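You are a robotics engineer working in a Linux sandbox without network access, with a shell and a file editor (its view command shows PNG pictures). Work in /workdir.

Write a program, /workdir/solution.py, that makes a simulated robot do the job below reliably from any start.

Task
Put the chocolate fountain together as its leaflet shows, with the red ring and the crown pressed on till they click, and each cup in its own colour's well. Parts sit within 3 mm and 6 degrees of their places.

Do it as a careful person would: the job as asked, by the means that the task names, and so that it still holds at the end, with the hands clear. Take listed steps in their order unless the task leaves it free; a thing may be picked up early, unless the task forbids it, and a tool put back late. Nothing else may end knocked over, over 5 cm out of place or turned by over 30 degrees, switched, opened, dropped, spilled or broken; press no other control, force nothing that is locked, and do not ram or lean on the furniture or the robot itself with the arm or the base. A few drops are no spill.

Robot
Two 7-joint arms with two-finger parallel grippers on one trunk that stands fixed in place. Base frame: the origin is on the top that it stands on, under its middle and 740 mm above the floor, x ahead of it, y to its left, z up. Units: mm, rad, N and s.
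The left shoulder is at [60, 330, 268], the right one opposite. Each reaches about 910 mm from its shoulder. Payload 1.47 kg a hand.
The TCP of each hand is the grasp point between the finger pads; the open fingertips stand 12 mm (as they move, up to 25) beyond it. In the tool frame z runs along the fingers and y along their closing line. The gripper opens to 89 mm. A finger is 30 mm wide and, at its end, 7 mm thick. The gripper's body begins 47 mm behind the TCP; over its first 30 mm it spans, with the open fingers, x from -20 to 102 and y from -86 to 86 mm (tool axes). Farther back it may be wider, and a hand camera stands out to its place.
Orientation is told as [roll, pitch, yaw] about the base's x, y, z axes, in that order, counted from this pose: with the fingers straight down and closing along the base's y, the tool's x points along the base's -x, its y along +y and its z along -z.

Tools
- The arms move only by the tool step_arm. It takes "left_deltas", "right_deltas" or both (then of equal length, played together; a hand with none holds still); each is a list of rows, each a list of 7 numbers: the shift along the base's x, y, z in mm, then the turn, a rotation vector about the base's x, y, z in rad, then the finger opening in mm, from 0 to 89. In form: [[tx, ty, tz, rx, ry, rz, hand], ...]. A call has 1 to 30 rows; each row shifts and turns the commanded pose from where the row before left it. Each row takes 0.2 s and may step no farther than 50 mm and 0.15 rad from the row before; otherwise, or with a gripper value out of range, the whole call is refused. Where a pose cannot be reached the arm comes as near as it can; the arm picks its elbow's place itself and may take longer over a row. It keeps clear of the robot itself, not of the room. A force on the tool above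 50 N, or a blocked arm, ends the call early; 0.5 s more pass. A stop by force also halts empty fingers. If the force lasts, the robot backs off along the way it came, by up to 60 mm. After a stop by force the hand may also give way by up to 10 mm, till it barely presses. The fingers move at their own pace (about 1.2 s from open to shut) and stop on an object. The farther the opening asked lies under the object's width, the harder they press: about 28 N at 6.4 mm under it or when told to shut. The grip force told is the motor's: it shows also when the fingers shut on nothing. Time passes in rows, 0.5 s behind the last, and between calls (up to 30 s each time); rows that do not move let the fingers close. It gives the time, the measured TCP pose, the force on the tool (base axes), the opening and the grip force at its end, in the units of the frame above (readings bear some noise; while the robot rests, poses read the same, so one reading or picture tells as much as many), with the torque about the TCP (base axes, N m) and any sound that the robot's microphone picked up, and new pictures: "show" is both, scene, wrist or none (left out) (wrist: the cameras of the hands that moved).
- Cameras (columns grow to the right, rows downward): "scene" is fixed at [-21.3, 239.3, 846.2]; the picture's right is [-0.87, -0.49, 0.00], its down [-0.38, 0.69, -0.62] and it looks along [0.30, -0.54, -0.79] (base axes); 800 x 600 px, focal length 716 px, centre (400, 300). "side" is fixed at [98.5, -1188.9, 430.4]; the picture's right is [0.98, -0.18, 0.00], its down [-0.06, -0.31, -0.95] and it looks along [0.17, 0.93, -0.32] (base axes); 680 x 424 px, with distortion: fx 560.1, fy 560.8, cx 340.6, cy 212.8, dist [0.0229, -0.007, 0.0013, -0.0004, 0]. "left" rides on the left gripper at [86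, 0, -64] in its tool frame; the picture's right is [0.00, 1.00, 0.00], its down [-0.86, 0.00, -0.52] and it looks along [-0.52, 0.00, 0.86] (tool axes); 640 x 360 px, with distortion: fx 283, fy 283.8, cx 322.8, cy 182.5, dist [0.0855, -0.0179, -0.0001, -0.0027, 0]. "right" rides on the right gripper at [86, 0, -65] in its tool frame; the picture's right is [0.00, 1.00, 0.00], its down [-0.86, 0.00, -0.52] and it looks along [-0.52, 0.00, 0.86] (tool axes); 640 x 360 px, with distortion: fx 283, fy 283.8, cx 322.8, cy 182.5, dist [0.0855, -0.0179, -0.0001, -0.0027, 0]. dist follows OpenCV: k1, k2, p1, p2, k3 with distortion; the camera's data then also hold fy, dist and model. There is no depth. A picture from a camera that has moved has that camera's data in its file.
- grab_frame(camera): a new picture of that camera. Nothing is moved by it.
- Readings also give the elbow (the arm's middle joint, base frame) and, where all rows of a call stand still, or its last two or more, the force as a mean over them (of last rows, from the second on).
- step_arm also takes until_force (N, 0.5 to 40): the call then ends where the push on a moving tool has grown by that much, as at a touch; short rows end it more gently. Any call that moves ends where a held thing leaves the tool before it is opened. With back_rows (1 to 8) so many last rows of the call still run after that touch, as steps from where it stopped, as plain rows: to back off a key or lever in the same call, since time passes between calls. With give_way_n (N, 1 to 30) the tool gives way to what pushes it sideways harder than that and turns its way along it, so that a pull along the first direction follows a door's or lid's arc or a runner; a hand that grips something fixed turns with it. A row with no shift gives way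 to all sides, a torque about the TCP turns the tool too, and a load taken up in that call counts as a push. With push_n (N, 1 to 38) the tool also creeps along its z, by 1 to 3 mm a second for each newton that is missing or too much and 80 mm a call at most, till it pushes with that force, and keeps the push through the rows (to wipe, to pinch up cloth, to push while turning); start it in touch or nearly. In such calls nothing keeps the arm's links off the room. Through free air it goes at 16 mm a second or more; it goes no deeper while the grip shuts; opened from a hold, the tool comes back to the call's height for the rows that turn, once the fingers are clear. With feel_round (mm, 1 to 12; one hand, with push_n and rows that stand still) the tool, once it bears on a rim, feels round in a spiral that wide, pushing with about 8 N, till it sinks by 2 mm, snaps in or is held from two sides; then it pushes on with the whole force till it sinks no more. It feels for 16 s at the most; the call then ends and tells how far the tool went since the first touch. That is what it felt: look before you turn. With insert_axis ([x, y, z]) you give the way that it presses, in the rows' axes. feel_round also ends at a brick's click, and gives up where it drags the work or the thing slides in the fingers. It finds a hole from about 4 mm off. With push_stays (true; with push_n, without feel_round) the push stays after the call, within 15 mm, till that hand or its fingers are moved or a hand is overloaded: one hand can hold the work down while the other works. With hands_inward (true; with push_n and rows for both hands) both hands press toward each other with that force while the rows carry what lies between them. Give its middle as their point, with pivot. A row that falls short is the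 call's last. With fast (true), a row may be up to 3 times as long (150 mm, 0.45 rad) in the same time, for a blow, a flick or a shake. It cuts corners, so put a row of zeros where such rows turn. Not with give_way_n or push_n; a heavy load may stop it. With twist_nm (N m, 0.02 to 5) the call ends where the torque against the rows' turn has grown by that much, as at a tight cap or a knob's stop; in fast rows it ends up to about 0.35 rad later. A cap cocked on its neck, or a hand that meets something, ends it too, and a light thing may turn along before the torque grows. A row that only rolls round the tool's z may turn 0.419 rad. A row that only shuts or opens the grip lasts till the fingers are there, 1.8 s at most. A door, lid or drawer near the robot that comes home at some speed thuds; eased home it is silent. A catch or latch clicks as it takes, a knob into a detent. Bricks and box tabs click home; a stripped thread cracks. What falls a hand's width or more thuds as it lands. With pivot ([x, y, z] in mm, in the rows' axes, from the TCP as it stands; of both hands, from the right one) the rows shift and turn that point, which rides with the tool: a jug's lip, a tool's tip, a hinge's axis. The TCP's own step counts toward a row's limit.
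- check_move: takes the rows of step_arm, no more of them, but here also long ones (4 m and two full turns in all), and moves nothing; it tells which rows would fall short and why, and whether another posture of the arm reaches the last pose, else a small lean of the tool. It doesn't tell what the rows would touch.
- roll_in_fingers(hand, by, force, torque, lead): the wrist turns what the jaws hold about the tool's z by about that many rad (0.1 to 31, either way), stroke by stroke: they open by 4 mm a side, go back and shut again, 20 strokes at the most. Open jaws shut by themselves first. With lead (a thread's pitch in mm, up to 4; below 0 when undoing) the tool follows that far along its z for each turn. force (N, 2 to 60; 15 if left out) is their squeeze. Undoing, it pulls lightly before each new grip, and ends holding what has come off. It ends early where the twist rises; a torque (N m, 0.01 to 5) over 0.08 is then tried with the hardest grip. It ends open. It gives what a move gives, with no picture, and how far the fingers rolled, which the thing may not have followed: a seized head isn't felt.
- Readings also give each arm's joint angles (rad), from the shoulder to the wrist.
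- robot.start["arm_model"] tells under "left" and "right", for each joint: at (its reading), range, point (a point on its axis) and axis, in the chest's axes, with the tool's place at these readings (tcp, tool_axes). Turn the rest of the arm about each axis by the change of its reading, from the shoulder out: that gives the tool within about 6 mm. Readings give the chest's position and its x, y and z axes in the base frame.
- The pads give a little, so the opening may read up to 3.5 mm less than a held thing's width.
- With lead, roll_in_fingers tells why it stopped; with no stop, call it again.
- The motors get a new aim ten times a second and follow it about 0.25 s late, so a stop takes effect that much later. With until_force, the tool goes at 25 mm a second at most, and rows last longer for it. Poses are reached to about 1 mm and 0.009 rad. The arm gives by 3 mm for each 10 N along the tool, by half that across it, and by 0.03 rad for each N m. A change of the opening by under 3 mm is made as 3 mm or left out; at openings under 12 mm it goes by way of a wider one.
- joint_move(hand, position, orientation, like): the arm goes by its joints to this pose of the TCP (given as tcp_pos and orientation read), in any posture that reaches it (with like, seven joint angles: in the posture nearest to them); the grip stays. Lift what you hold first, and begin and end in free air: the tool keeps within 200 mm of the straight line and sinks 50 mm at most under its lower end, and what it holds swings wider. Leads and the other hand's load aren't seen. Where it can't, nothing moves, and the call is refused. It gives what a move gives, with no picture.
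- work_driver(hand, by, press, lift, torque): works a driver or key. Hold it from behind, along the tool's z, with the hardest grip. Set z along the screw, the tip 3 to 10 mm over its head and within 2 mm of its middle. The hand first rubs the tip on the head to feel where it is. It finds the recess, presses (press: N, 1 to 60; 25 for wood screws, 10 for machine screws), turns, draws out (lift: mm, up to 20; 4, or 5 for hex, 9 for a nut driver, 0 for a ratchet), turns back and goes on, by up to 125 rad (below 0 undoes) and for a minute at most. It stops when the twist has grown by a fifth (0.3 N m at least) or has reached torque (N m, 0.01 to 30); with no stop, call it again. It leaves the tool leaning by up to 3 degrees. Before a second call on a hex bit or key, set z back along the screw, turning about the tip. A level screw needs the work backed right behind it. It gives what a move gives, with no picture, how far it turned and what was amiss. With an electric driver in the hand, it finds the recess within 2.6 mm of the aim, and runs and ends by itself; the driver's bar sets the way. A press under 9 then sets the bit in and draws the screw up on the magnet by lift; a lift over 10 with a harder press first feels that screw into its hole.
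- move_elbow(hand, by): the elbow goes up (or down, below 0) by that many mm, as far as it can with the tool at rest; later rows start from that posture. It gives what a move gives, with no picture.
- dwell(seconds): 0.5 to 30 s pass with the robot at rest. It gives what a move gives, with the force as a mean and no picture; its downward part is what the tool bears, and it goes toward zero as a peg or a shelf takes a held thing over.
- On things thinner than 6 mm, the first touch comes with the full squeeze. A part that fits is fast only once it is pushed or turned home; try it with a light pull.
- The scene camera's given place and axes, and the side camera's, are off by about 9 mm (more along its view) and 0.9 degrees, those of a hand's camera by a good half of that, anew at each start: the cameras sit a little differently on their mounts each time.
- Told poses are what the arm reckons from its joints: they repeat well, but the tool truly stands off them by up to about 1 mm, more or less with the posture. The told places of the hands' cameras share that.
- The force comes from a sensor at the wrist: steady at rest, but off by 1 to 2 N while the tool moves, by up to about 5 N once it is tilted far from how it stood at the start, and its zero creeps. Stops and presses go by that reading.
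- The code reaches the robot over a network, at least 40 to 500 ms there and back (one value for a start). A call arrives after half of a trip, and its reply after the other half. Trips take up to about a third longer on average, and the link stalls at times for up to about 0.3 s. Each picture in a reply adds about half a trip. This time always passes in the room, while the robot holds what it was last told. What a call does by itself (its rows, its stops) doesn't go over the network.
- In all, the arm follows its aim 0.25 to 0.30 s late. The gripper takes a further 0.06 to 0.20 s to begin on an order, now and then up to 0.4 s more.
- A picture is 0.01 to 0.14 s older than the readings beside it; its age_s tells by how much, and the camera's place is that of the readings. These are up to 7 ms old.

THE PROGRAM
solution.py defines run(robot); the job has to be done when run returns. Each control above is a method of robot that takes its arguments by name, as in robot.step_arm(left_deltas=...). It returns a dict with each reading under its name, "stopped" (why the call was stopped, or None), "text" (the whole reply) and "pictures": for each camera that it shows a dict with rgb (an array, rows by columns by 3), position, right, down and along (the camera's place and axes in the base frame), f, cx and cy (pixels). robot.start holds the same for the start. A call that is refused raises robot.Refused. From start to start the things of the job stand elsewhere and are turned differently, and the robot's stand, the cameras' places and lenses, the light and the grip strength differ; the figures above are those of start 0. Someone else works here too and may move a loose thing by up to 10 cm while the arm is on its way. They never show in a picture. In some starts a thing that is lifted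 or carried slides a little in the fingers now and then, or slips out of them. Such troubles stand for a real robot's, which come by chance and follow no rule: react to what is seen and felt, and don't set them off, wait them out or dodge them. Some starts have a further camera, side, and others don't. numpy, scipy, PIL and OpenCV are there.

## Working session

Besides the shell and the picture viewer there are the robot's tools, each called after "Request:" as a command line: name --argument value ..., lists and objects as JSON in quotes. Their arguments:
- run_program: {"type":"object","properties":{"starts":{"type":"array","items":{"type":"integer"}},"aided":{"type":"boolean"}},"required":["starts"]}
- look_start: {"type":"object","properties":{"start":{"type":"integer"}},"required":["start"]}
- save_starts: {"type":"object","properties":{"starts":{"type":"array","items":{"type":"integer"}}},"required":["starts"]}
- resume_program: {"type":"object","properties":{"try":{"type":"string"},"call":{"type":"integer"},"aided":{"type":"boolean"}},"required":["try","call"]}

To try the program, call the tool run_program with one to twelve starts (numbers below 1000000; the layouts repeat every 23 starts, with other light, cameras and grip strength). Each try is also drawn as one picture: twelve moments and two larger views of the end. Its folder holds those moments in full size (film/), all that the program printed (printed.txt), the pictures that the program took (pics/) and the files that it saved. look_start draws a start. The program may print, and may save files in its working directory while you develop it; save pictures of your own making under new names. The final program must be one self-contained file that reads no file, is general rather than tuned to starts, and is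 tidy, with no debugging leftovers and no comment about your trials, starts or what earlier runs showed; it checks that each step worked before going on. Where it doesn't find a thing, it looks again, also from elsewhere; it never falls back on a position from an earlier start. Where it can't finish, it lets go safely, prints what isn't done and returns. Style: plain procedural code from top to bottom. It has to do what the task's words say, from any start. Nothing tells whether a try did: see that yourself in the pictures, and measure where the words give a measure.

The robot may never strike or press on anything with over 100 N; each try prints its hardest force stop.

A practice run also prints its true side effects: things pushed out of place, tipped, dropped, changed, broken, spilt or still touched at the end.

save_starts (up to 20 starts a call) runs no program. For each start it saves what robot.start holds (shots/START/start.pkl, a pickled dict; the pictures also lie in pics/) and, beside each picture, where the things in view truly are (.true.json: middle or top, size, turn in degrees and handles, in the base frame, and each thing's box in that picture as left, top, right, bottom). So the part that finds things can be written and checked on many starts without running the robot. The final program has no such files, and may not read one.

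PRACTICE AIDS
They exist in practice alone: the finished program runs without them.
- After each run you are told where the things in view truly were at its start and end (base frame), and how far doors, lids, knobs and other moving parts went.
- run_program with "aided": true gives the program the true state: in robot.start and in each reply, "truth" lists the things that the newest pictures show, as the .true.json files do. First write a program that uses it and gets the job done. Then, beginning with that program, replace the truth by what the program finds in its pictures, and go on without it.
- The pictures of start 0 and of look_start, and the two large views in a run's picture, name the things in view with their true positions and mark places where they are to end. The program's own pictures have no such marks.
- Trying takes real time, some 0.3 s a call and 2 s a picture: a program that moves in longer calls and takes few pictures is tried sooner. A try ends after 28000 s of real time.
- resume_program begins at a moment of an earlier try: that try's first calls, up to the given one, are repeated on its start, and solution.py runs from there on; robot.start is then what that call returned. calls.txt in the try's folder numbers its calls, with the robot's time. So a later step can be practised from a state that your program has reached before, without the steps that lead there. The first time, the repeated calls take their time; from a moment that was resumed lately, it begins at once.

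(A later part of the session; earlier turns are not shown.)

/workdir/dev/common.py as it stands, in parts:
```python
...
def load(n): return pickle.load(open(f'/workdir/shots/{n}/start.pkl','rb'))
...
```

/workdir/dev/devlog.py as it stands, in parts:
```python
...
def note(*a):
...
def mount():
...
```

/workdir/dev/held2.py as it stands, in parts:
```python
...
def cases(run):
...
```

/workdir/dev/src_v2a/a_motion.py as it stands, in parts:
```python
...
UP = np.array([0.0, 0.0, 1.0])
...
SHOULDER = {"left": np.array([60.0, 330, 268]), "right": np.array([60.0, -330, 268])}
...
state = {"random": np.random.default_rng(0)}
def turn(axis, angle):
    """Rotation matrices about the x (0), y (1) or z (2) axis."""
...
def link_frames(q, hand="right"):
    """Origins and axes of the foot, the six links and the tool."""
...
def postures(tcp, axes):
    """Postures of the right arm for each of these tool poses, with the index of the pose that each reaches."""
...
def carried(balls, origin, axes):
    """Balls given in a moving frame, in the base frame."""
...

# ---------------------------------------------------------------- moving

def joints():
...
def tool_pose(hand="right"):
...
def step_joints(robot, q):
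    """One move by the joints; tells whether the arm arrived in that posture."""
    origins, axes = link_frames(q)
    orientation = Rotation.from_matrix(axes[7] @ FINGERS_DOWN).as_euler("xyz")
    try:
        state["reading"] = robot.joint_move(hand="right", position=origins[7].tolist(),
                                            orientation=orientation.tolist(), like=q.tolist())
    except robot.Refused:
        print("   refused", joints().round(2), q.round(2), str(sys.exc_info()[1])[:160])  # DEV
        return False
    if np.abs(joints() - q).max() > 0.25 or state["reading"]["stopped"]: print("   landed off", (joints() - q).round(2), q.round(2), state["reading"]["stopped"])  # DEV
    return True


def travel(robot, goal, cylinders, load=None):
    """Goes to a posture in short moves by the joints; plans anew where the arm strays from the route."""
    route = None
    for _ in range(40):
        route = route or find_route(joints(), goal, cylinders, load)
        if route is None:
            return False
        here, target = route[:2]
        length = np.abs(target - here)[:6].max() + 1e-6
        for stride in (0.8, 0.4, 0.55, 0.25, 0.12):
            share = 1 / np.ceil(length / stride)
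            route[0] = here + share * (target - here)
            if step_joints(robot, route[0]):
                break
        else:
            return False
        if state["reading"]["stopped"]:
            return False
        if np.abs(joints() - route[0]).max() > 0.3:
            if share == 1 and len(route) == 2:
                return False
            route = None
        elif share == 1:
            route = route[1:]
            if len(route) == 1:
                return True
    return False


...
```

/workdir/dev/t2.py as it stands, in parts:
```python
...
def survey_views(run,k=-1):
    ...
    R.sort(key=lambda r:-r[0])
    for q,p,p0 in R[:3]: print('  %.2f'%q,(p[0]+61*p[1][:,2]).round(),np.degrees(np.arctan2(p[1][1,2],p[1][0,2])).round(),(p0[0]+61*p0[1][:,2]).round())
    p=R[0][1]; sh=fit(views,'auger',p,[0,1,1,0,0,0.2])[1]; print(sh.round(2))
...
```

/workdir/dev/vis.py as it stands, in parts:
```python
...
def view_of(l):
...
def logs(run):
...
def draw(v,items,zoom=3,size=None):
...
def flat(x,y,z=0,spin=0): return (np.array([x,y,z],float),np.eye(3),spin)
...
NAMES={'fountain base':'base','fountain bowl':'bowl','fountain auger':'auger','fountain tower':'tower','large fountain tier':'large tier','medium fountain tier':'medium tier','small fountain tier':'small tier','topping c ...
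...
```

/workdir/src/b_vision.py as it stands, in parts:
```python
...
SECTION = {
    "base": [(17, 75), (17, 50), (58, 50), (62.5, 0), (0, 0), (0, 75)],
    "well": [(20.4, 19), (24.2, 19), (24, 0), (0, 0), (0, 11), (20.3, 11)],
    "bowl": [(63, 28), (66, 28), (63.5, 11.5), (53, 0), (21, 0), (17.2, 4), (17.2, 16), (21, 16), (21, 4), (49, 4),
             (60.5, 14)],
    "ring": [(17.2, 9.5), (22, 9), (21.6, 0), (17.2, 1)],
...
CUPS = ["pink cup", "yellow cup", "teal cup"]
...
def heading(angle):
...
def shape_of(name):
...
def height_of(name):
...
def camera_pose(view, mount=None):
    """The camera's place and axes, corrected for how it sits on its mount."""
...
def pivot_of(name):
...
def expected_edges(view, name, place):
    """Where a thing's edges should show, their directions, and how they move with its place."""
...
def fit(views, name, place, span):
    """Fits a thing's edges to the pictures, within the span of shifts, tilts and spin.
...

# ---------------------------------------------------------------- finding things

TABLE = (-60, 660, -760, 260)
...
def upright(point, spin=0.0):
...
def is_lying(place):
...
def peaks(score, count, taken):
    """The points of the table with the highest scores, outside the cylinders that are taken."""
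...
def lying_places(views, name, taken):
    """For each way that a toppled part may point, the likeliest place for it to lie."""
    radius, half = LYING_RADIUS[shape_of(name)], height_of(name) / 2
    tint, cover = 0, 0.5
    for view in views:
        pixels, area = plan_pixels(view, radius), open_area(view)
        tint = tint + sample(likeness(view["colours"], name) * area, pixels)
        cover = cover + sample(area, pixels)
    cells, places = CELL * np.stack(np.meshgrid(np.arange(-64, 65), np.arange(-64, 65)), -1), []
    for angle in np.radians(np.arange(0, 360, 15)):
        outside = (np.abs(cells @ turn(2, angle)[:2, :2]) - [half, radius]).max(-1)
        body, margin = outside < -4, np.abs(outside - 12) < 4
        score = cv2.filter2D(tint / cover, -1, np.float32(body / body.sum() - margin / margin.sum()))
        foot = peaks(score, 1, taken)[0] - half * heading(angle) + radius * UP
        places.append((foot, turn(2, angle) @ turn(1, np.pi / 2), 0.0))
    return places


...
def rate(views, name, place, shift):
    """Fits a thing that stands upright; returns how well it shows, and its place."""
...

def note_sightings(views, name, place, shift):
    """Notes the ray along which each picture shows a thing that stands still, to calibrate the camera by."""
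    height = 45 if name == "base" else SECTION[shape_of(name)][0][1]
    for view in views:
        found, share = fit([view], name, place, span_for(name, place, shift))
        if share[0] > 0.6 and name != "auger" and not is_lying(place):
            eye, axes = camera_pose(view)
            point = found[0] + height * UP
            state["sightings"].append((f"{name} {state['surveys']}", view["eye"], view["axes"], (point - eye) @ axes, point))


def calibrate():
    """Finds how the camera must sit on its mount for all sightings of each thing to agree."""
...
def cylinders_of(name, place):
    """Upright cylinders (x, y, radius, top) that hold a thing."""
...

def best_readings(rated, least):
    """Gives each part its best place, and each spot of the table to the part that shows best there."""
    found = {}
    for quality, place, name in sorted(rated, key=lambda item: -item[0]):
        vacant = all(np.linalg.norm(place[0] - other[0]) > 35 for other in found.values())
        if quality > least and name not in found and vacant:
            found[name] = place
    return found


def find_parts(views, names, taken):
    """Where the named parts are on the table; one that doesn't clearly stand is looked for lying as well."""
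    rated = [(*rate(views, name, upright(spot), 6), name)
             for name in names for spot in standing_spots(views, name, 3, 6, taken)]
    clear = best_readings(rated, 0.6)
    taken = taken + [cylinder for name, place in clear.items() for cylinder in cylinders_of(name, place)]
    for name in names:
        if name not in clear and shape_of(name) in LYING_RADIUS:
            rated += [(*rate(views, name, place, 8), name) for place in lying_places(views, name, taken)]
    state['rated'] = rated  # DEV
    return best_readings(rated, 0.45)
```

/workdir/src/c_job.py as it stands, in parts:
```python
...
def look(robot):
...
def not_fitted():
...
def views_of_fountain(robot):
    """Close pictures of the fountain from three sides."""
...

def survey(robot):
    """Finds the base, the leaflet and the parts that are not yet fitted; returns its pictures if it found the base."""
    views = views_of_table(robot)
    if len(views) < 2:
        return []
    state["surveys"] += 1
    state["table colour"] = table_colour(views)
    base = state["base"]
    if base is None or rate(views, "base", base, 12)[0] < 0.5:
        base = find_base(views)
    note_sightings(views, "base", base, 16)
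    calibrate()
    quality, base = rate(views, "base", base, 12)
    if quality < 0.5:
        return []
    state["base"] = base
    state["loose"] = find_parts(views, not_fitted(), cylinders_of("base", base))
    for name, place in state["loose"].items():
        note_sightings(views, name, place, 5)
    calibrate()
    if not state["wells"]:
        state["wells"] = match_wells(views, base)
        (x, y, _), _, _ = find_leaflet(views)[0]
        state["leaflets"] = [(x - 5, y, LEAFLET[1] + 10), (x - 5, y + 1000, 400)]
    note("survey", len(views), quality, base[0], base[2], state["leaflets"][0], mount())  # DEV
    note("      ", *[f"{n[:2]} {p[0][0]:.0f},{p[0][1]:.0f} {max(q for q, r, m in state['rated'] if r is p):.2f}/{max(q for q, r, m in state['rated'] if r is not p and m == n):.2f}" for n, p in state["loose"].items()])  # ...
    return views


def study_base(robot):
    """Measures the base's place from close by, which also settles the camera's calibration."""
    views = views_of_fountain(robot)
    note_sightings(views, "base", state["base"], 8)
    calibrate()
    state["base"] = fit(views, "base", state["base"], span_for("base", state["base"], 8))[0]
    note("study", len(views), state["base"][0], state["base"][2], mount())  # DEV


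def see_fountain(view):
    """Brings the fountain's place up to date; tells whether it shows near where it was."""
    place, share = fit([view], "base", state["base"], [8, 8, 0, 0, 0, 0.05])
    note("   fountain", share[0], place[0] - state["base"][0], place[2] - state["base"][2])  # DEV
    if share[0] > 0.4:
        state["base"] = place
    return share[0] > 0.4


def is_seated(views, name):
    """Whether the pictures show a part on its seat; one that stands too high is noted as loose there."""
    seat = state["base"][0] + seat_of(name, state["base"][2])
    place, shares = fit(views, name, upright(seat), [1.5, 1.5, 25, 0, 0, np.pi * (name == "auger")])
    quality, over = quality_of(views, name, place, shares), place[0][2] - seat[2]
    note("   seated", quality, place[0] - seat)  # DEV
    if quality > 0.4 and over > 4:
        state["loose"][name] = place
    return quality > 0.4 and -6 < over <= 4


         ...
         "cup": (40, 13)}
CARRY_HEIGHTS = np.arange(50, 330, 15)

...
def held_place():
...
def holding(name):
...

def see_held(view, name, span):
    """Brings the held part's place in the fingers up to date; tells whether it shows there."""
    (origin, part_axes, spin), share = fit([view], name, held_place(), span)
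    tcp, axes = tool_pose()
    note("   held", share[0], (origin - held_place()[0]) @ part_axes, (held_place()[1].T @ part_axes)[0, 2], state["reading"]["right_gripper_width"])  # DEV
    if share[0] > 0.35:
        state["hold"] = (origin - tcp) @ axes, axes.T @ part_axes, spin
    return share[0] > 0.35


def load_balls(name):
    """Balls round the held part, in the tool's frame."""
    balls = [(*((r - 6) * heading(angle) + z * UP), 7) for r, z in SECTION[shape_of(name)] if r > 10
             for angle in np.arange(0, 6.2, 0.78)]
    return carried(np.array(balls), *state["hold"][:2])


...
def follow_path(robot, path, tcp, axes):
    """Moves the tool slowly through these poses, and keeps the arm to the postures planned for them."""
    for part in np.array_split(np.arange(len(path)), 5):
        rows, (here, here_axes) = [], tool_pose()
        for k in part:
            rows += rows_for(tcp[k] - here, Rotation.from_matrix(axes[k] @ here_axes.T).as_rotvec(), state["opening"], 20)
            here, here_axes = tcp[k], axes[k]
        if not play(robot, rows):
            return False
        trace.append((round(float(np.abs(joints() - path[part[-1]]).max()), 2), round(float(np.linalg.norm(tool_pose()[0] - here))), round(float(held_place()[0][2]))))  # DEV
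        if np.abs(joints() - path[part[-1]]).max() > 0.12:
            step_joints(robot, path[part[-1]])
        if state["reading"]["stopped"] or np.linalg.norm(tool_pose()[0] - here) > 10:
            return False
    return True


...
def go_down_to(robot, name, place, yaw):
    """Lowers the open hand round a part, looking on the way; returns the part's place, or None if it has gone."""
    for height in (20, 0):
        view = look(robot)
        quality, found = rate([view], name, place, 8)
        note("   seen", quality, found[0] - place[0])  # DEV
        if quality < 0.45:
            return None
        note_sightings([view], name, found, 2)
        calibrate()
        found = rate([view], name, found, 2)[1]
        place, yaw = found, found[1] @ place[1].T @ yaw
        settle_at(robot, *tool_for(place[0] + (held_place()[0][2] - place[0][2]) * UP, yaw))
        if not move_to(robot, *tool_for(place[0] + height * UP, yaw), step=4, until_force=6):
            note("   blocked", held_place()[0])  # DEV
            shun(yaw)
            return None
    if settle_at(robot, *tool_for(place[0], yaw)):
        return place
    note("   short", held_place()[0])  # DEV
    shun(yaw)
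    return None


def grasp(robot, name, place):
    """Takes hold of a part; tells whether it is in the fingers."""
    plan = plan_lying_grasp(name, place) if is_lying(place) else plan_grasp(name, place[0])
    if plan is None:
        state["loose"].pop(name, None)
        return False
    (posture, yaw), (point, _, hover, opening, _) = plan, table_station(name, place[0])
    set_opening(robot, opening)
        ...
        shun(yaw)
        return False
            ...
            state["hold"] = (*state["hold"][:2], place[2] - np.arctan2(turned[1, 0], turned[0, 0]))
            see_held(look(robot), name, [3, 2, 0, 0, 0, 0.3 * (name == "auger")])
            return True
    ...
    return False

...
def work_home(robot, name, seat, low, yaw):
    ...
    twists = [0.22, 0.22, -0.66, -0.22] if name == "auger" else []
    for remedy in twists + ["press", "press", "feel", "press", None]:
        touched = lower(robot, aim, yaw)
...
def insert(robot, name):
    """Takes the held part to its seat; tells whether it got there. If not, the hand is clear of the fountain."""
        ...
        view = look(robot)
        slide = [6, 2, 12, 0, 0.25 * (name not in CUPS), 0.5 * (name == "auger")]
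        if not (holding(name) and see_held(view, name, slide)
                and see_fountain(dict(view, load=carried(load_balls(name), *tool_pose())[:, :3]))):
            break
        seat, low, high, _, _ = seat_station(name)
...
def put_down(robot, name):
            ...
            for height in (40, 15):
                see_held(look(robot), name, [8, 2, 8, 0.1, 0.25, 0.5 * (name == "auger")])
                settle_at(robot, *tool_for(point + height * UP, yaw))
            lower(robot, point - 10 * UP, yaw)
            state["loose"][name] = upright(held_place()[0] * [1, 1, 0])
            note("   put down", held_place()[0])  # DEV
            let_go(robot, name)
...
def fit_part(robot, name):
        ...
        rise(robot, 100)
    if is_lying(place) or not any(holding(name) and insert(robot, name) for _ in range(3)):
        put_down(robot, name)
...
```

```bash
cd /workdir/dev; cat > t4.py <<'E'
from vis import *
from c_job import *
import c_job, collections
out=[]; c_job.note=lambda *a: out.append(a)
TP=collections.defaultdict(list); FP=collections.defaultdict(list)
for p in sorted(glob.glob('/workdir/runs/02[12]_start??'))[int(sys.argv[1])::2]:
    L=pickle.load(open(p+'/log.pkl','rb'))
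    for i,l in enumerate(L[:-1]):
        if l['tag'] not in('fit_part','is_seated'): continue
        f0=l['mem']['fitted']; nxt=[m['mem']['fitted'] for m in L[i+1:i+4] if len(m['mem']['fitted'])>len(f0)]
        if not nxt: continue
        l['rgb']=cv2.imdecode(l['png'],1); v=view_of(l); state.update(l['mem']); name=nxt[0][len(f0)]
        is_seated([v],name); TP[shape_of(name)].append((out[-1][1],out[-1][2][2]))
        state['fitted']=nxt[0][:len(f0)+1]; n2=not_fitted()
        if n2: is_seated([v],n2[0]); FP[shape_of(n2[0])].append((out[-1][1],out[-1][2][2]))
for n in TP:
    t=np.array(TP[n]); f=np.array(FP[n] or [[0,0]])
    print('%-11s true %.2f..%.2f dz %.1f..%.1f | absent'%(n,t[:,0].min(),t[:,0].max(),t[:,1].min(),t[:,1].max()),' '.join('%.2f@%.0f'%tuple(x) for x in f[np.argsort(-f[:,0])][:5]))
E
(python3 t4.py 0 > /tmp/o0 & python3 t4.py 1 > /tmp/o1; wait); cat /tmp/o0 /tmp/o1
```

```text
bowl        true 0.68..0.77 dz -0.9..0.1 | absent 0.00@0
ring        true 0.84..0.91 dz -3.0..1.6 | absent 0.24@1 0.22@0 0.22@-2 0.21@-3 0.21@-2
auger       true 0.51..0.75 dz -2.2..0.2 | absent 0.14@-29 0.14@-22 0.14@-22 0.14@-33 0.13@-23
tower       true 0.75..0.86 dz -1.7..0.3 | absent 0.41@-27 0.31@-31 0.29@-28 0.28@-20 0.27@-30
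large tier  true 0.57..0.70 dz -0.2..1.1 | absent 0.50@-14 0.49@9 0.36@6 0.35@-16 0.33@-12
medium tier true 0.50..0.73 dz -1.5..2.2 | absent 0.33@-10 0.30@-13 0.28@-5 0.22@-7 0.19@-11
small tier  true 0.67..0.80 dz -0.9..0.8 | absent 0.36@-2 0.34@-19 0.28@4 0.28@-19 0.26@-2
crown       true 0.68..0.84 dz -0.9..1.7 | absent 0.48@-9 0.47@-29 0.47@-9 0.46@-28 0.43@-8
cup         true 0.78..1.00 dz -1.3..3.4 | absent 0.93@-22 0.92@-7 0.91@-22 0.90@-23 0.81@-6
bowl        true 0.71..0.78 dz -1.5..0.1 | absent 0.00@0
ring        true 0.83..0.91 dz -3.1..2.6 | absent 0.25@-12 0.23@0 0.22@0 0.21@-3 0.21@-8
auger       true 0.54..0.77 dz -1.7..0.4 | absent 0.17@-23 0.15@-22 0.12@-25 0.10@-28 0.09@-26
tower       true 0.77..0.87 dz -1.2..0.3 | absent 0.31@-32 0.27@-28 0.27@-27 0.24@-32 0.22@-20
large tier  true 0.62..0.67 dz -0.8..0.5 | absent 0.41@-12 0.38@-13 0.36@-14 0.32@-15 0.24@-11
medium tier true 0.53..0.61 dz -0.5..2.3 | absent 0.32@-3 0.29@-1 0.23@-2 0.20@-10 0.18@-11
small tier  true 0.66..0.74 dz -0.7..0.3 | absent 0.33@-22 0.29@-11 0.23@2 0.21@3 0.21@0
crown       true 0.69..0.86 dz -1.3..1.6 | absent 0.46@-9 0.45@-19 0.45@-28 0.44@-10 0.44@-11
cup         true 0.93..0.99 dz -1.6..1.2 | absent 0.93@-22 0.92@-9 0.90@-24 0.86@-19 0.76@-20
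```

```bash
cd /workdir/dev; python3 - <<'E'
from vis import *
from c_job import *
L=logs('022_start65'); l=L[24]; v=view_of(l); state.update(l['mem']); state['reading']=l['state']; state['hold']=L[25]['mem']['hold']
v['load']=carried(load_balls('bowl'),*tool_pose())[:,:3]
ims=[]
for sp in (2,8):
    p,s=fit([v],'base',state['base'],[sp,sp,0,0,0,0.006*sp]); print(sp,s,p[0]-state['base'][0],len(expected_edges(v,'base',p)[0]))
    ims.append(draw(v,[('base',p)],zoom=1))
cv2.imwrite('/tmp/a.png',cv2.cvtColor(np.hstack(ims),cv2.COLOR_RGB2BGR))
E
cat > t5.py <<'E'
from t2 import *
import collections
F=collections.defaultdict(list)
for p in sorted(glob.glob('/workdir/runs/02[12]_start??'))[int(sys.argv[1])::2]:
    run=os.path.basename(p); views,L,g=survey_views(run,0); state['fitted']=[]
    state['base']=L[g[-1]+1]['mem']['base']
    names=['bowl','ring','auger','tower','large tier','medium tier','small tier','crown']+CUPS
    taken=cylinders_of('base',state['base'])+[(60,-330,60,0)]
    found=find_parts(views,names,taken)
    for n in names:
        c=[(q,pl[0]) for q,pl,m in state['rated'] if m==n and all(np.linalg.norm(pl[0]-o[0])>35 for o in found.values())]
        if c: F[n].append(max(c,key=lambda x:x[0]))
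    del L,views
for n,f in F.items(): print(n,' '.join('%.2f(%.0f,%.0f)'%(q,*p[:2]) for q,p in sorted(f,key=lambda x:-x[0])[:3]))
E
(python3 t5.py 0 > /tmp/o0 & python3 t5.py 1 > /tmp/o1; wait); paste /tmp/o0 /tmp/o1
```

```text
2 [0.2914009] [-0.53114623  0.19243493  0.        ] 67
8 [0.66264844] [ 9.12412734 -5.08896665  0.        ] 58
bowl 0.53(281,177) 0.53(282,178) 0.50(231,131)	bowl 0.54(283,178) 0.53(232,127) 0.52(283,178)
auger 0.40(230,-355) 0.40(355,67) 0.39(220,-432)	auger 0.41(225,-439) 0.38(349,182) 0.38(307,-516)
tower 0.37(400,-301) 0.34(184,-278) 0.34(270,-190)	tower 0.36(423,-536) 0.35(212,-390) 0.35(191,-292)
ring 0.36(209,224) 0.33(229,132)	yellow cup 0.46(171,-312) 0.33(539,-568) 0.33(536,-584)
teal cup 0.24(259,-423) 0.24(482,-111) 0.17(657,-79)	ring 0.35(260,225) 0.32(227,131) 0.31(227,131)
large tier 0.45(534,-582) 0.45(590,-531)	large tier 0.45(535,-582) 0.44(536,-582) 0.42(533,-584)
pink cup 0.28(184,79) 0.18(426,-393)	pink cup 0.33(232,128) 0.32(230,128) 0.30(441,-321)
yellow cup 0.31(588,-534) 0.28(184,79) 0.27(435,-336)	teal cup 0.33(232,128) 0.32(231,132) 0.32(230,128)
```

View /tmp/a.png

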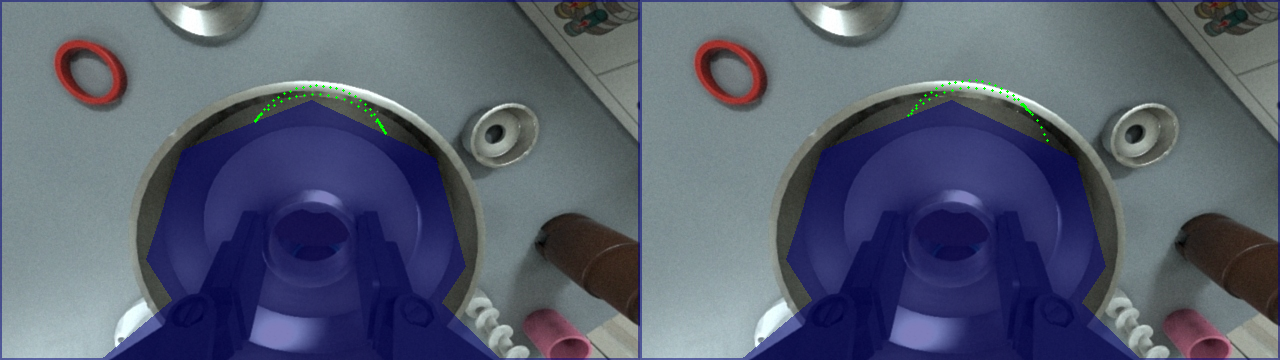

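```bash
cd /workdir; cat > dev/ed.py <<'E'
V='/workdir/src/b_vision.py'; J='/workdir/src/c_job.py'; M='/workdir/src/a_motion.py'
def sub(f,a,b):
    s=open(f).read(); assert s.count(a)==1,(f,a,s.count(a)); open(f,'w').write(s.replace(a,b))
def between(f,a,b,new):
    s=open(f).read(); assert s.count(a)==1,(a,s.count(a)); i=s.index(a); j=s.index(b,i) if b else len(s); open(f,'w').write(s[:i]+new+s[j:])
E
cd dev; python3 - <<'E'
from ed import *
sub(V,'''        outside = (np.abs(cells @ turn(2, angle)[:2, :2]) - [half, radius]).max(-1)
        body, margin = outside < -4, np.abs(outside - 12) < 4
        score = cv2.filter2D(tint / cover, -1, np.float32(body / body.sum() - margin / margin.sum()))
        foot = peaks(score, 1, taken)[0] - half * heading(angle) + radius * UP
''','''        along, across = np.moveaxis(cells @ turn(2, angle)[:2, :2], -1, 0)
        body = (np.abs(along) < half) & (np.abs(across) < radius - 6)
        margin = np.abs(np.maximum(np.abs(along) - half, np.abs(across) - radius) - 10) < 4
        inner, left, right = (cv2.filter2D(tint / cover, -1, np.float32(part / part.sum()))
                              for part in (body, margin & (across > 0), margin & (across < 0)))
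        foot = peaks(inner - np.maximum(left, right), 1, taken)[0] - half * heading(angle) + radius * UP
''')
sub(V,'''# ---------------------------------------------------------------- finding things
''','''def fit_sparingly(view, name, place, spans):
    """Fits within ever wider spans; a wider one counts only if the thing shows clearly better for it."""
    best, best_share = place, -1
    for span in spans:
        found, (share,) = fit([view], name, place, span)
        if share > best_share + 0.1:
            best, best_share = found, share
    return best, best_share


# ---------------------------------------------------------------- finding things
''')
sub(V,'''def best_readings(rated, least):''','''def best_readings(rated, margin):''')
sub(V,'''        if quality > least and name not in found and vacant:''','''        if quality > (0.45 if name == "auger" else 0.58) + margin and name not in found and vacant:''')
sub(V,'clear = best_readings(rated, 0.6)','clear = best_readings(rated, 0.12)')
sub(V,'return best_readings(rated, 0.45)','return best_readings(rated, 0)')
sub(J,'''find_parts(views, not_fitted(), cylinders_of("base", base))''','''find_parts(views, not_fitted(), cylinders_of("base", base) + [(*SHOULDER["right"][:2], 60, 0)])''')
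between(J,'def see_fountain(view):','def is_seated','''def see_fountain(view):
    """Brings the fountain's place up to date; tells whether it shows near where it was, or is hidden there."""
    if len(expected_edges(view, "base", state["base"])[0]) < 80:
        return True
    place, share = fit_sparingly(view, "base", state["base"], [[2, 2, 0, 0, 0, 0.015], [8, 8, 0, 0, 0, 0.05]])
    note("   fountain", share, place[0] - state["base"][0], place[2] - state["base"][2])  # DEV
    if share > 0.4:
        state["base"] = place
    return share > 0.4


''')
sub(J,'''    if quality > 0.4 and over > 4:''','''    if quality > 0.52 and over > 4:''')
between(J,'def see_held(','def load_balls','''def see_held(view, name, spans):
    """Brings the held part's place in the fingers up to date; tells whether it shows there."""
    spans = np.array(spans) * [1, 1, 1, 1, 1, name == "auger"]
    (origin, part_axes, spin), share = fit_sparingly(view, name, held_place(), spans)
    tcp, axes = tool_pose()
    note("   held", share, (origin - held_place()[0]) @ part_axes, (held_place()[1].T @ part_axes)[0, 2], state["reading"]["right_gripper_width"])  # DEV
    if share > 0.35:
        state["hold"] = (origin - tcp) @ axes, axes.T @ part_axes, spin
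    return share > 0.35


def behind_load(view, name):
    """The view with what the held part covers marked as hidden."""
    origin, axes, _ = held_place()
    rims = [(r + 3) * heading(np.arange(0, 6.2, 0.2)) + z * UP for r, z in SECTION[shape_of(name)]]
    return dict(view, load=origin + np.vstack(rims) @ axes.T)


''')
sub(J,'''CARRY_HEIGHTS = ''','''# How far a part may be from its place in the fingers: if it has stayed, slid down, or slid and tipped.
SLIDES = [[1, 1, 0, 0, 0, 0.1], [1.5, 1.5, 12, 0, 0, 0.4], [6, 2, 12, 0.05, 0.25, 0.4]]
CARRY_HEIGHTS = ''')
sub(J,'''see_held(look(robot), name, [3, 2, 0, 0, 0, 0.3 * (name == "auger")])''','''see_held(look(robot), name, [[3, 2, 0, 0, 0, 0.3]])''')
sub(J,'''        slide = [6, 2, 12, 0, 0.25 * (name not in CUPS), 0.5 * (name == "auger")]
        if not (holding(name) and see_held(view, name, slide)
                and see_fountain(dict(view, load=carried(load_balls(name), *tool_pose())[:, :3]))):
''','''        if not (holding(name) and see_held(view, name, SLIDES) and see_fountain(behind_load(view, name))):
''')
sub(J,'''see_held(look(robot), name, [8, 2, 8, 0.1, 0.25, 0.5 * (name == "auger")])''','''see_held(look(robot), name, SLIDES)''')
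sub(J,'''            state["loose"][name] = upright(held_place()[0] * [1, 1, 0])
''','')
sub(J,'''    """Measures the base's place from close by, which also settles the camera's calibration."""''','''    """Measures the base's place from close by, which also settles the camera's calibration; returns the pictures."""''')
sub(J,'''state["base"][2], mount())  # DEV


def see_fountain''','''state["base"][2], mount())  # DEV
    return views


def see_fountain''')
sub(J,'''            survey(robot)
            seated = name not in state["loose"] and is_seated(views_of_fountain(robot), name)
''','''            survey(robot)
            views = study_base(robot)
            seated = name not in state["loose"] and is_seated(views, name)
''')
sub(M,'''# ---------------------------------------------------------------- moving
''','''def links_apart(a, b):
    """How far the elbow, the wrist or the tool stand apart in two postures."""
    return np.linalg.norm(link_frames(a)[0] - link_frames(b)[0], axis=-1).max()


# ---------------------------------------------------------------- moving
''')
sub(M,'if np.abs(joints() - route[0]).max() > 0.3:','if links_apart(joints(), route[0]) > 60:')
sub(M,'''if np.abs(joints() - q).max() > 0.25 or state["reading"]["stopped"]: print("   landed off", (joints() - q).round(2),''','''if links_apart(joints(), q) > 50 or state["reading"]["stopped"]: print("   landed off", round(links_apart(joints(), q)), (joints() - q).round(2),''')
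sub(J,'''if np.abs(joints() - path[part[-1]]).max() > 0.12:''','''if links_apart(joints(), path[part[-1]]) > 20:''')
E
cat > t6.py <<'E'
from held2 import *
from c_job import *
import c_job
out=[]; c_job.note=lambda *a: out.append(a)
E=collections.defaultdict(list); Fo=collections.defaultdict(list)
for p in sorted(glob.glob('/workdir/runs/02[012]_start??'))[int(sys.argv[1])::2]:
    run=os.path.basename(p); L=pickle.load(open(p+'/log.pkl','rb')); h=None
    for i,tag,n,err,slide,tilt,te in cases(run):
        l=L[i]
        if tag=='grasp': h=L[i+1]['mem']['hold']; continue
        l['rgb']=cv2.imdecode(l['png'],1); v=view_of(l); state.update(l['mem']); state['reading']=l['state']; state['hold']=h
        name='pink cup' if n=='cup' else n
        see_held(v,name,SLIDES); h=state['hold']; o,ax,_=held_place(); s=out[-1]
        c=o+ax[:,2]*height_of(name)/2; t=min((t for t in l['truth'] if NAMES.get(t['name'])==n),key=lambda t:np.linalg.norm(t['centre']-c))
        e=(c-t['centre'])@ax; E[n].append(e)
        if np.abs(s[2]).max()>1.6 or np.abs(e).max()>2.8: print(run[-2:],i,n[:5],'%.2f'%s[1],'moved',s[2].round(0),'%.2f'%s[3],'err',e.round(0),end=' | ')
        k=len(out); b0=state['base'][0]; ok=see_fountain(behind_load(v,name)); Fo[n].append((out[-1][1],np.linalg.norm(state['base'][0]-b0)) if len(out)>k else (9,0))
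print()
for n,e in E.items(): e=np.array(e); f=np.array(Fo[n]); print('%-11s'%n,'mean',e.mean(0).round(1),'sd',e.std(0).round(1),'max',np.abs(e).max(0).round(1),'fount min %.2f hidden %d/%d shift %.1f'%(f[:,0].min(),(f[:,0]>2).sum(),len(f),f[:,1].max()))
E
(python3 t6.py 0 > /tmp/o0 & python3 t6.py 1 > /tmp/o1; wait); cat /tmp/o0 /tmp/o1
```

```text
46 66 large 0.81 moved [ 1. -3. -1.] -0.00 err [ 1. -1. -0.] | 46 102 cup 0.96 moved [ 2. -1. -2.] 0.00 err [ 1. -0. -2.] | 48 42 large 0.72 moved [ 4.  0. -1.] -0.01 err [ 2.  0. -1.] | 48 66 cup 0.90 moved [ 0. -2. -3.] -0.06 err [-0. -1. -2.] | 50 25 bowl 0.85 moved [ 0.  0. -4.] 0.00 err [ 0. -1. -1.] | 54 48 large 0.85 moved [ 1.  2. -1.] -0.01 err [ 1.  1. -0.] | 54 55 mediu 0.79 moved [ 1. -0. -2.] -0.01 err [ 0.  1. -0.] | 54 72 cup 0.85 moved [ 1. -0. -3.] 0.00 err [-0.  0. -3.] | 54 97 cup 0.79 moved [ 1. -2. -1.] 0.00 err [ 1. -1. -1.] | 54 104 cup 0.97 moved [ 1. -0. -3.] 0.00 err [ 1.  1. -3.] | 56 36 auger 0.69 moved [ 0. -0. -3.] 0.02 err [ 1. -2. -3.] | 56 72 cup 0.88 moved [-1.  2. -2.] -0.00 err [-1.  1. -3.] | 56 86 cup 0.96 moved [ 2.  0. -4.] 0.00 err [-0. -0. -4.] | 56 87 cup 0.97 moved [-0. -0.  0.] 0.00 err [-0. -1. -3.] | 56 88 cup 0.94 moved [-0. -0.  0.] 0.00 err [-0. -1. -3.] | 56 89 cup 0.96 moved [ 0. -0.  0.] 0.00 err [ 0. -0. -3.] | 56 105 cup 0.94 moved [0. 1. 0.] 0.00 err [4. 0. 0.] | 56 106 cup 0.91 moved [-0.  0.  0.] 0.00 err [4. 1. 0.] | 68 93 cup 0.93 moved [ 2.  2. -2.] -0.04 err [ 1.  1. -2.] | 
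bowl        mean [ 0.5 -0.1 -0.1] sd [1.  0.6 0.4] max [2.1 1.4 0.9] fount min 0.88 hidden 5/25 shift 1.0
ring        mean [ 0.4 -0.  -0.1] sd [0.9 0.9 0.5] max [1.8 1.5 1.2] fount min 0.70 hidden 0/18 shift 1.1
auger       mean [-0.2  0.3 -0.4] sd [0.8 1.2 1.1] max [1.6 2.2 2.8] fount min 0.84 hidden 0/14 shift 0.8
tower       mean [-0.6 -0.   0.4] sd [0.7 0.9 0.5] max [1.8 1.8 1.6] fount min 0.84 hidden 0/14 shift 0.6
large tier  mean [-0.   0.  -0.1] sd [1.  0.8 0.5] max [1.8 1.5 0.9] fount min 0.86 hidden 0/14 shift 0.8
medium tier mean [ 0.2  0.1 -0. ] sd [0.7 1.1 0.5] max [2.1 1.8 0.8] fount min 0.82 hidden 0/14 shift 0.6
small tier  mean [-0.1  0.1  0.2] sd [0.7 0.9 0.4] max [1.3 1.4 0.9] fount min 0.84 hidden 0/14 shift 0.7
crown       mean [0.1 0.4 0.3] sd [1.  1.  0.4] max [2. 2. 1.] fount min 0.70 hidden 0/14 shift 0.7
cup         mean [ 0.1  0.4 -0.6] sd [1.2 1.  1.4] max [4.  2.7 3.6] fount min 0.72 hidden 0/52 shift 1.5
47 72 cup 0.95 moved [ 1.  2. -2.] -0.08 err [ 0.  2. -3.] | 49 59 ring 0.87 moved [-0.  0.  3.] 0.00 err [1. 1. 1.] | 49 77 large 0.80 moved [ 0.  2. -0.] 0.00 err [1. 1. 0.] | 49 122 cup 0.91 moved [-2. -2. -1.] 0.00 err [-1. -0. -2.] | 51 30 auger 0.67 moved [ 0. -1. -2.] 0.01 err [ 2. -1. -1.] | 51 66 cup 0.90 moved [ 0. -1. -2.] 0.00 err [ 0.  1. -2.] | 51 72 cup 0.93 moved [2. 1. 1.] -0.03 err [ 1.  1. -1.] | 53 26 bowl 0.76 moved [-3. -1. -1.] 0.11 err [-0. -1. -0.] | 53 71 mediu 0.79 moved [ 1. -0.  2.] 0.00 err [-1. -0.  1.] | 53 95 cup 0.94 moved [-0.  2. -3.] -0.00 err [-1.  1. -3.] | 53 96 cup 0.92 moved [-0.  0. -0.] -0.00 err [-0.  2. -3.] | 53 101 cup 0.96 moved [ 4.  2. -3.] -0.13 err [ 2.  1. -2.] | 55 24 ring 0.80 moved [ 0. -0.  0.] -0.00 err [-3. -1.  1.] | 55 25 ring 0.86 moved [ 1. -0.  0.] 0.00 err [-3. -1.  1.] | 55 69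 small 0.65 moved [ 1.  0. -2.] 0.00 err [-2.  0. -1.] | 55 75 crown 0.63 moved [-0. -0.  0.] 0.00 err [-3. -0. -0.] | 55 88 cup 0.89 moved [ 1. -0. -3.] -0.00 err [ 3.  1. -2.] | 57 18 bowl 0.76 moved [ 1.  2. -1.] -0.00 err [ 1.  1. -0.] | 57 42 large 0.75 moved [ 3. -1. -1.] -0.01 err [ 1. -1. -0.] | 57 60 crown 0.58 moved [ 0. -2.  0.] 0.00 err [ 1. -1. -0.] | 57 66 cup 0.88 moved [-2.  1. -2.] 0.00 err [-1.  0. -1.] | 57 85 cup 0.90 moved [0. 0. 0.] 0.00 err [ 6.  0. -0.] | 57 86 cup 0.94 moved [-0. -0.  0.] 0.00 err [ 6.  0. -1.] | 59 101 cup 0.95 moved [ 0. -0. -3.] 0.00 err [-1.  1. -3.] | 64 32 auger 0.55 moved [ 1. -1. -3.] 0.00 err [ 2.  1. -5.] | 64 33 auger 0.46 moved [-0. -0.  0.] 0.00 err [ 2.  1. -5.] | 64 34 auger 0.54 moved [ 3. -1.  3.] -0.03 err [ 4.  1. -5.] | 64 35 auger 0.53 moved [-0. -0.  0.] -0.00 err [ 3.  1. -5.] | 64 98 cup 0.98 moved [ 1. -0. -4.] -0.00 err [ 1. -0. -2.] | 69 74 cup 0.94 moved [ 5.  0. -1.] 0.01 err [ 7. -1. -2.] | 69 75 cup 0.92 moved [-1.  0. -0.] -0.00 err [ 6. -1. -1.] | 
bowl        mean [ 0.4  0.  -0.3] sd [1.1 0.8 0.4] max [1.9 1.4 1. ] fount min 0.88 hidden 2/22 shift 1.4
ring        mean [-0.1 -0.   0.1] sd [1.2 0.8 0.6] max [3.2 1.6 1. ] fount min 0.68 hidden 0/20 shift 1.3
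auger       mean [ 0.7 -0.1 -1. ] sd [1.2 0.8 1.8] max [4.2 1.7 5.3] fount min 0.85 hidden 0/24 shift 0.7
tower       mean [-0.3 -0.1  0.1] sd [0.8 1.  0.4] max [2.2 2.  0.9] fount min 0.84 hidden 0/20 shift 1.5
large tier  mean [0.3 0.1 0. ] sd [1.  0.9 0.4] max [2.3 1.3 1. ] fount min 0.87 hidden 0/20 shift 1.0
medium tier mean [-0.  -0.5  0. ] sd [0.9 0.7 0.4] max [1.9 1.6 0.7] fount min 0.84 hidden 0/20 shift 0.9
small tier  mean [-0.2 -0.4 -0.1] sd [0.8 0.8 0.4] max [2.2 1.5 0.9] fount min 0.83 hidden 0/20 shift 0.9
crown       mean [-0.2 -0.4  0.1] sd [1.  0.7 0.4] max [3.  1.3 1. ] fount min 0.75 hidden 0/20 shift 0.5
cup         mean [ 0.4  0.4 -0.7] sd [1.8 0.8 1.1] max [7.3 1.7 3.3] fount min 0.76 hidden 0/64 shift 2.1
```

```bash
cd /workdir/dev; cat > t7.py <<'E'
from vis import *
from c_job import *
ims=[]
for run,idx,name in (('022_start69',(73,74),'pink cup'),('021_start57',(84,85),'pink cup'),('022_start64',(29,30,32,34),'auger')):
    L=logs(run)
    for i in idx:
        l=L[i]; v=view_of(l); state.update(l['mem']); state['reading']=l['state']; state['hold']=L[i+1]['mem']['hold']
        pl=held_place(); t=min((t for t in l['truth'] if NAMES.get(t['name'])==shape_of(name)),key=lambda t:np.linalg.norm(t['centre']-pl[0]))
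        print(run,i,l['tag'],t['centre'],t['tilt'],t['yaw'],t['foot_top_z'],(pl[0]+pl[1][:,2]*height_of(name)/2).round(1),'lean %.2f'%np.arcsin(state['hold'][1][0,2]),l['state']['right_gripper_width'])
        ims.append(draw(v,[(name,pl)],size=340))
cv2.imwrite('/tmp/a.png',cv2.cvtColor(np.vstack([np.hstack(ims[:4]),np.hstack(ims[4:])]),cv2.COLOR_RGB2BGR))
E
python3 t7.py
```

```text
022_start69 73 grasp [394.0, -520.0, 17.0] 0 121.0 [0.0, 34.0] [ 392.5 -518.2   17.5] lean -0.50 38.1
022_start69 74 insert [143.0, -201.0, 118.0] 0 -39.0 [101.0, 135.0] [ 148.1 -206.1  116.3] lean -0.50 38.1
021_start57 84 grasp [386.0, -415.0, 17.0] 0 81.0 [0.0, 34.0] [ 383.4 -420.5   16.9] lean -0.70 37.6
021_start57 85 insert [196.0, -339.0, 117.0] 0 92.0 [100.0, 135.0] [ 195.  -343.8  117.4] lean -0.68 37.6
022_start64 29 grasp [364.0, -419.0, 61.0] 1 -100.0 [0.0, 122.0] [ 363.3 -419.5   61.8] lean -0.00 24.8
022_start64 30 insert [239.0, -108.0, 188.0] 1 -59.0 [127.0, 249.0] [ 237.4 -107.9  184.5] lean -0.02 24.8
022_start64 32 insert [240.0, -112.0, 193.0] 3 -113.0 [131.0, 255.0] [ 239.4 -110.3  188.8] lean 0.00 23.9
022_start64 34 insert [242.0, -106.0, 194.0] 4 -4.0 [132.0, 256.0] [ 238.8 -107.6  190. ] lean 0.05 23.9
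```

View /tmp/a.png

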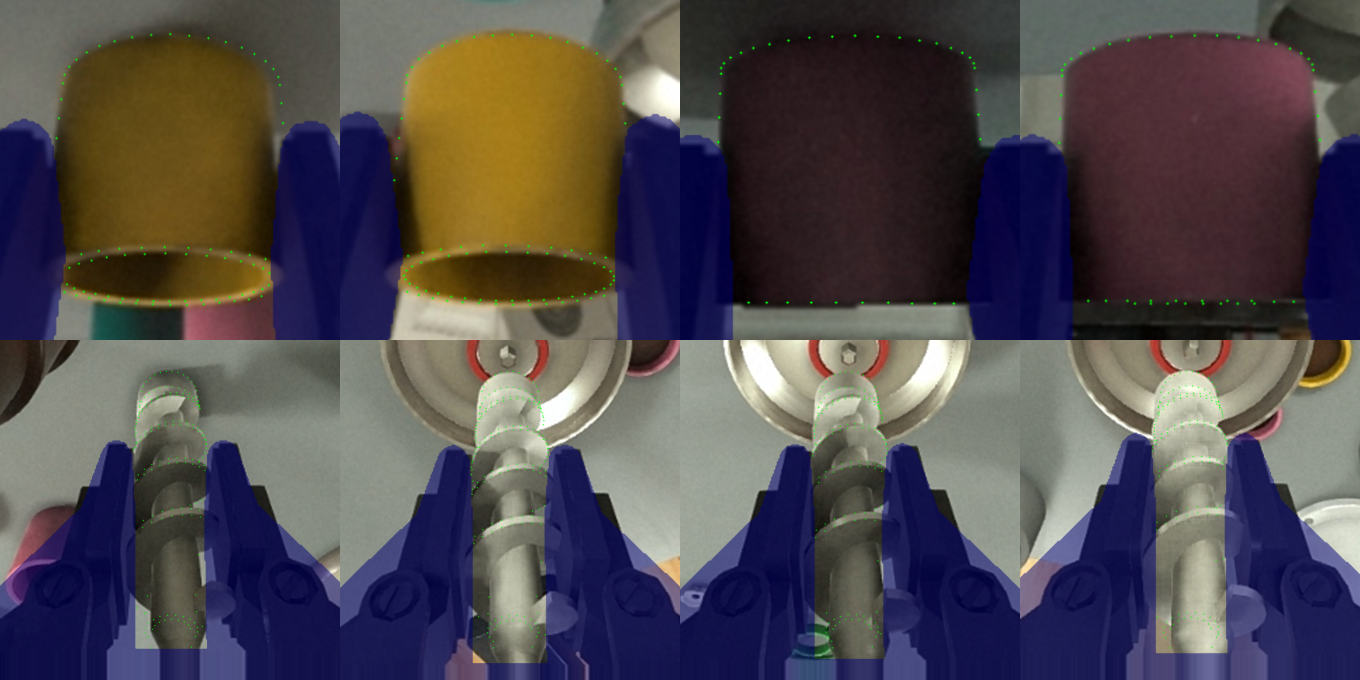

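```bash
cd /workdir/dev; python3 - <<'E'
from ed import *
sub(V,'''def note_sightings(''','''def least_quality(name):
    """How well a part has to show to count as found; the auger's edges are faint."""
    return 0.45 if name == "auger" else 0.58


def shows_top(view, name, place):
    """Whether a thing is seen from above; a view from the side doesn't tell how far off it is."""
    ray = (camera_pose(view)[0] - place[0]) @ place[1] - pivot_of(name)
    return ray[2] > 0.45 * np.linalg.norm(ray)


def note_sightings(''')
sub(V,'''and name != "auger" and not is_lying(place):''','''and name != "auger" and not is_lying(place) and shows_top(view, name, place):''')
sub(V,'''(0.45 if name == "auger" else 0.58) + margin''','least_quality(name) + margin')
sub(J,'''spans = np.array(spans) * [1, 1, 1, 1, 1, name == "auger"]''','''spans = np.array(spans) * [shows_top(view, name, held_place()), 1, 1, 1, 1, name == "auger"]''')
between(J,'''    for height in (20, 0):
        view = look(robot)''','''        place, yaw = found''','''    views = []
    for height in (20, 0):
        views.append(look(robot))
        quality, found = rate(views[-1:], name, place, 8)
        note("   seen", quality, found[0] - place[0])  # DEV
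        if quality < least_quality(name) - 0.1:
            return None
        note_sightings(views[-1:], name, found, 2)
        calibrate()
        found = rate(views, name, place, 8)[1]
''')
sub(J,'''for remedy in twists + ["press", "press", "feel", "press", None]:''','''for remedy in twists + ["press", "press", "feel"] + twists + ["press", None]:''')
sub(J,'''insert(robot, name) for _ in range(3)):''','''insert(robot, name) for _ in range(2)):''')
E
cat > t8.py <<'E'
from vis import *
from c_job import *
import c_job, collections
out=[]; c_job.note=lambda *a: out.append(a)
E=collections.defaultdict(list)
for p in sorted(glob.glob('/workdir/runs/02[12]_start??'))[int(sys.argv[1])::2]:
    L=pickle.load(open(p+'/log.pkl','rb'))
    for i,l in enumerate(L[:-3]):
        if l['tag']!='grasp' or L[i-2]['tag']!='go_down_to': continue
        for m in L[i-2:i+1]: m['rgb']=cv2.imdecode(m['png'],1)
        vs=[view_of(m) for m in L[i-2:i+1]]; state.update(l['mem']); state['reading']=l['state']; pl=held_place()
        t=min((t for t in L[i-1]['truth']+l['truth'] if t['name'] in NAMES),key=lambda t:np.linalg.norm(t['centre'][:2]-pl[0][:2])); n=NAMES[t['name']]
        if n not in('cup','auger'): continue
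        lean=np.arcsin(state['hold'][1][0,2]); name='pink cup' if n=='cup' else n
        p0=flat(*pl[0][:2]); a=rate(vs[1:2],name,p0,8)[1]; b=rate(vs[:2],name,p0,8)[1]; c=np.array([*t['centre'][:2],0])
        E[n+('-' if lean<-0.3 else '+')].append([*((a[0]-c)@pl[1])[:2],*((b[0]-c)@pl[1])[:2],shows_top(vs[2],name,pl)])
for n,e in E.items(): e=np.array(e); print(n,len(e),'mean',e.mean(0).round(1),'max',np.abs(e).max(0).round(1))
E
(python3 t8.py 0 > /tmp/o0 & python3 t8.py 1 > /tmp/o1; wait); cat /tmp/o0 /tmp/o1; sed -i 's/taken=cylinders_of(.base.,state\[.base.\])+/&[(60,-330,60,0)]+/; s/for q,p,p0 in R\[:3\]/for q,p,p0 in R[:4]/' t2.py; python3 t2.py | grep -v '^\['; grep -h -A1 ' survey ' ../runs/022_start100?/notes.txt | grep -o 'to [-0-9,]* [0-9./]*' | tr '\n' ' '
```

```text
auger+ 4 mean [0.6 0.4 0.5 0.3 1. ] max [1.2 0.9 0.9 0.8 1. ]
cup+ 12 mean [-0.   0.1 -0.   0.1  1. ] max [1.2 1.  1.1 1.  1. ]
cup- 1 mean [2.1 0.2 1.5 0.1 0. ] max [2.1 0.2 1.5 0.1 0. ]
auger+ 3 mean [-1.2 -0.4 -1.4 -0.4  1. ] max [1.8 1.2 2.2 1.2 1. ]
cup+ 9 mean [-0. -0. -0. -0.  1.] max [1.3 0.8 1.2 0.8 1. ]
{'name': 'fountain auger', 'centre': [330.0, -520.0, 12.0], 'size': [26.0, 27.0, 122.0], 'yaw': -105.0, 'tilt': 91, 'foot_top_z': [-6.0, 31.0]}
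cpu 15.038105736
  0.54 [ 331. -522.   13.] -15.0 [ 330. -520.   13.]
  0.48 [ 328. -522.   13.] 166.0 [ 330. -520.   13.]
  0.20 [192. 241.  13.] 1.0 [200. 240.  13.]
  0.17 [ 495. -588.   13.] -168.0 [ 494. -586.   13.]
{'name': 'fountain auger', 'centre': [264.0, -599.0, 13.0], 'size': [26.0, 27.0, 122.0], 'yaw': -104.0, 'tilt': 90, 'foot_top_z': [-4.0, 29.0]}
cpu 13.912739426999998
  0.55 [ 266. -600.   13.] -13.0 [ 264. -598.   13.]
  0.40 [ 264. -600.   13.] 167.0 [ 264. -598.   13.]
  0.21 [355. 226.  13.] 89.0 [354. 227.  13.]
  0.20 [ 216. -518.   13.] 122.0 [ 220. -520.   13.]
{'name': 'fountain auger', 'centre': [451.0, -595.0, 13.0], 'size': [26.0, 27.0, 122.0], 'yaw': 25.0, 'tilt': 91, 'foot_top_z': [-5.0, 30.0]}
cpu 16.062544885999998
  0.47 [ 445. -577.   13.] 113.0 [ 448. -577.   13.]
  0.45 [ 445. -576.   13.] -67.0 [ 448. -577.   13.]
  0.37 [ 437. -557.   13.] 114.0 [ 435. -554.   13.]
  0.33 [ 437. -558.   13.] -67.0 [ 435. -554.   13.]
to 114,-643 0.85/0.38 to 141,-624 0.60/0.38 to 413,-496 0.76/0.39 to 354,-500 0.55/0.42 to 336,-523 0.85/0.36 to 347,-528 0.67/0.46 to 347,-528 0.67/0.45 to 347,-528 0.68/0.47 
```

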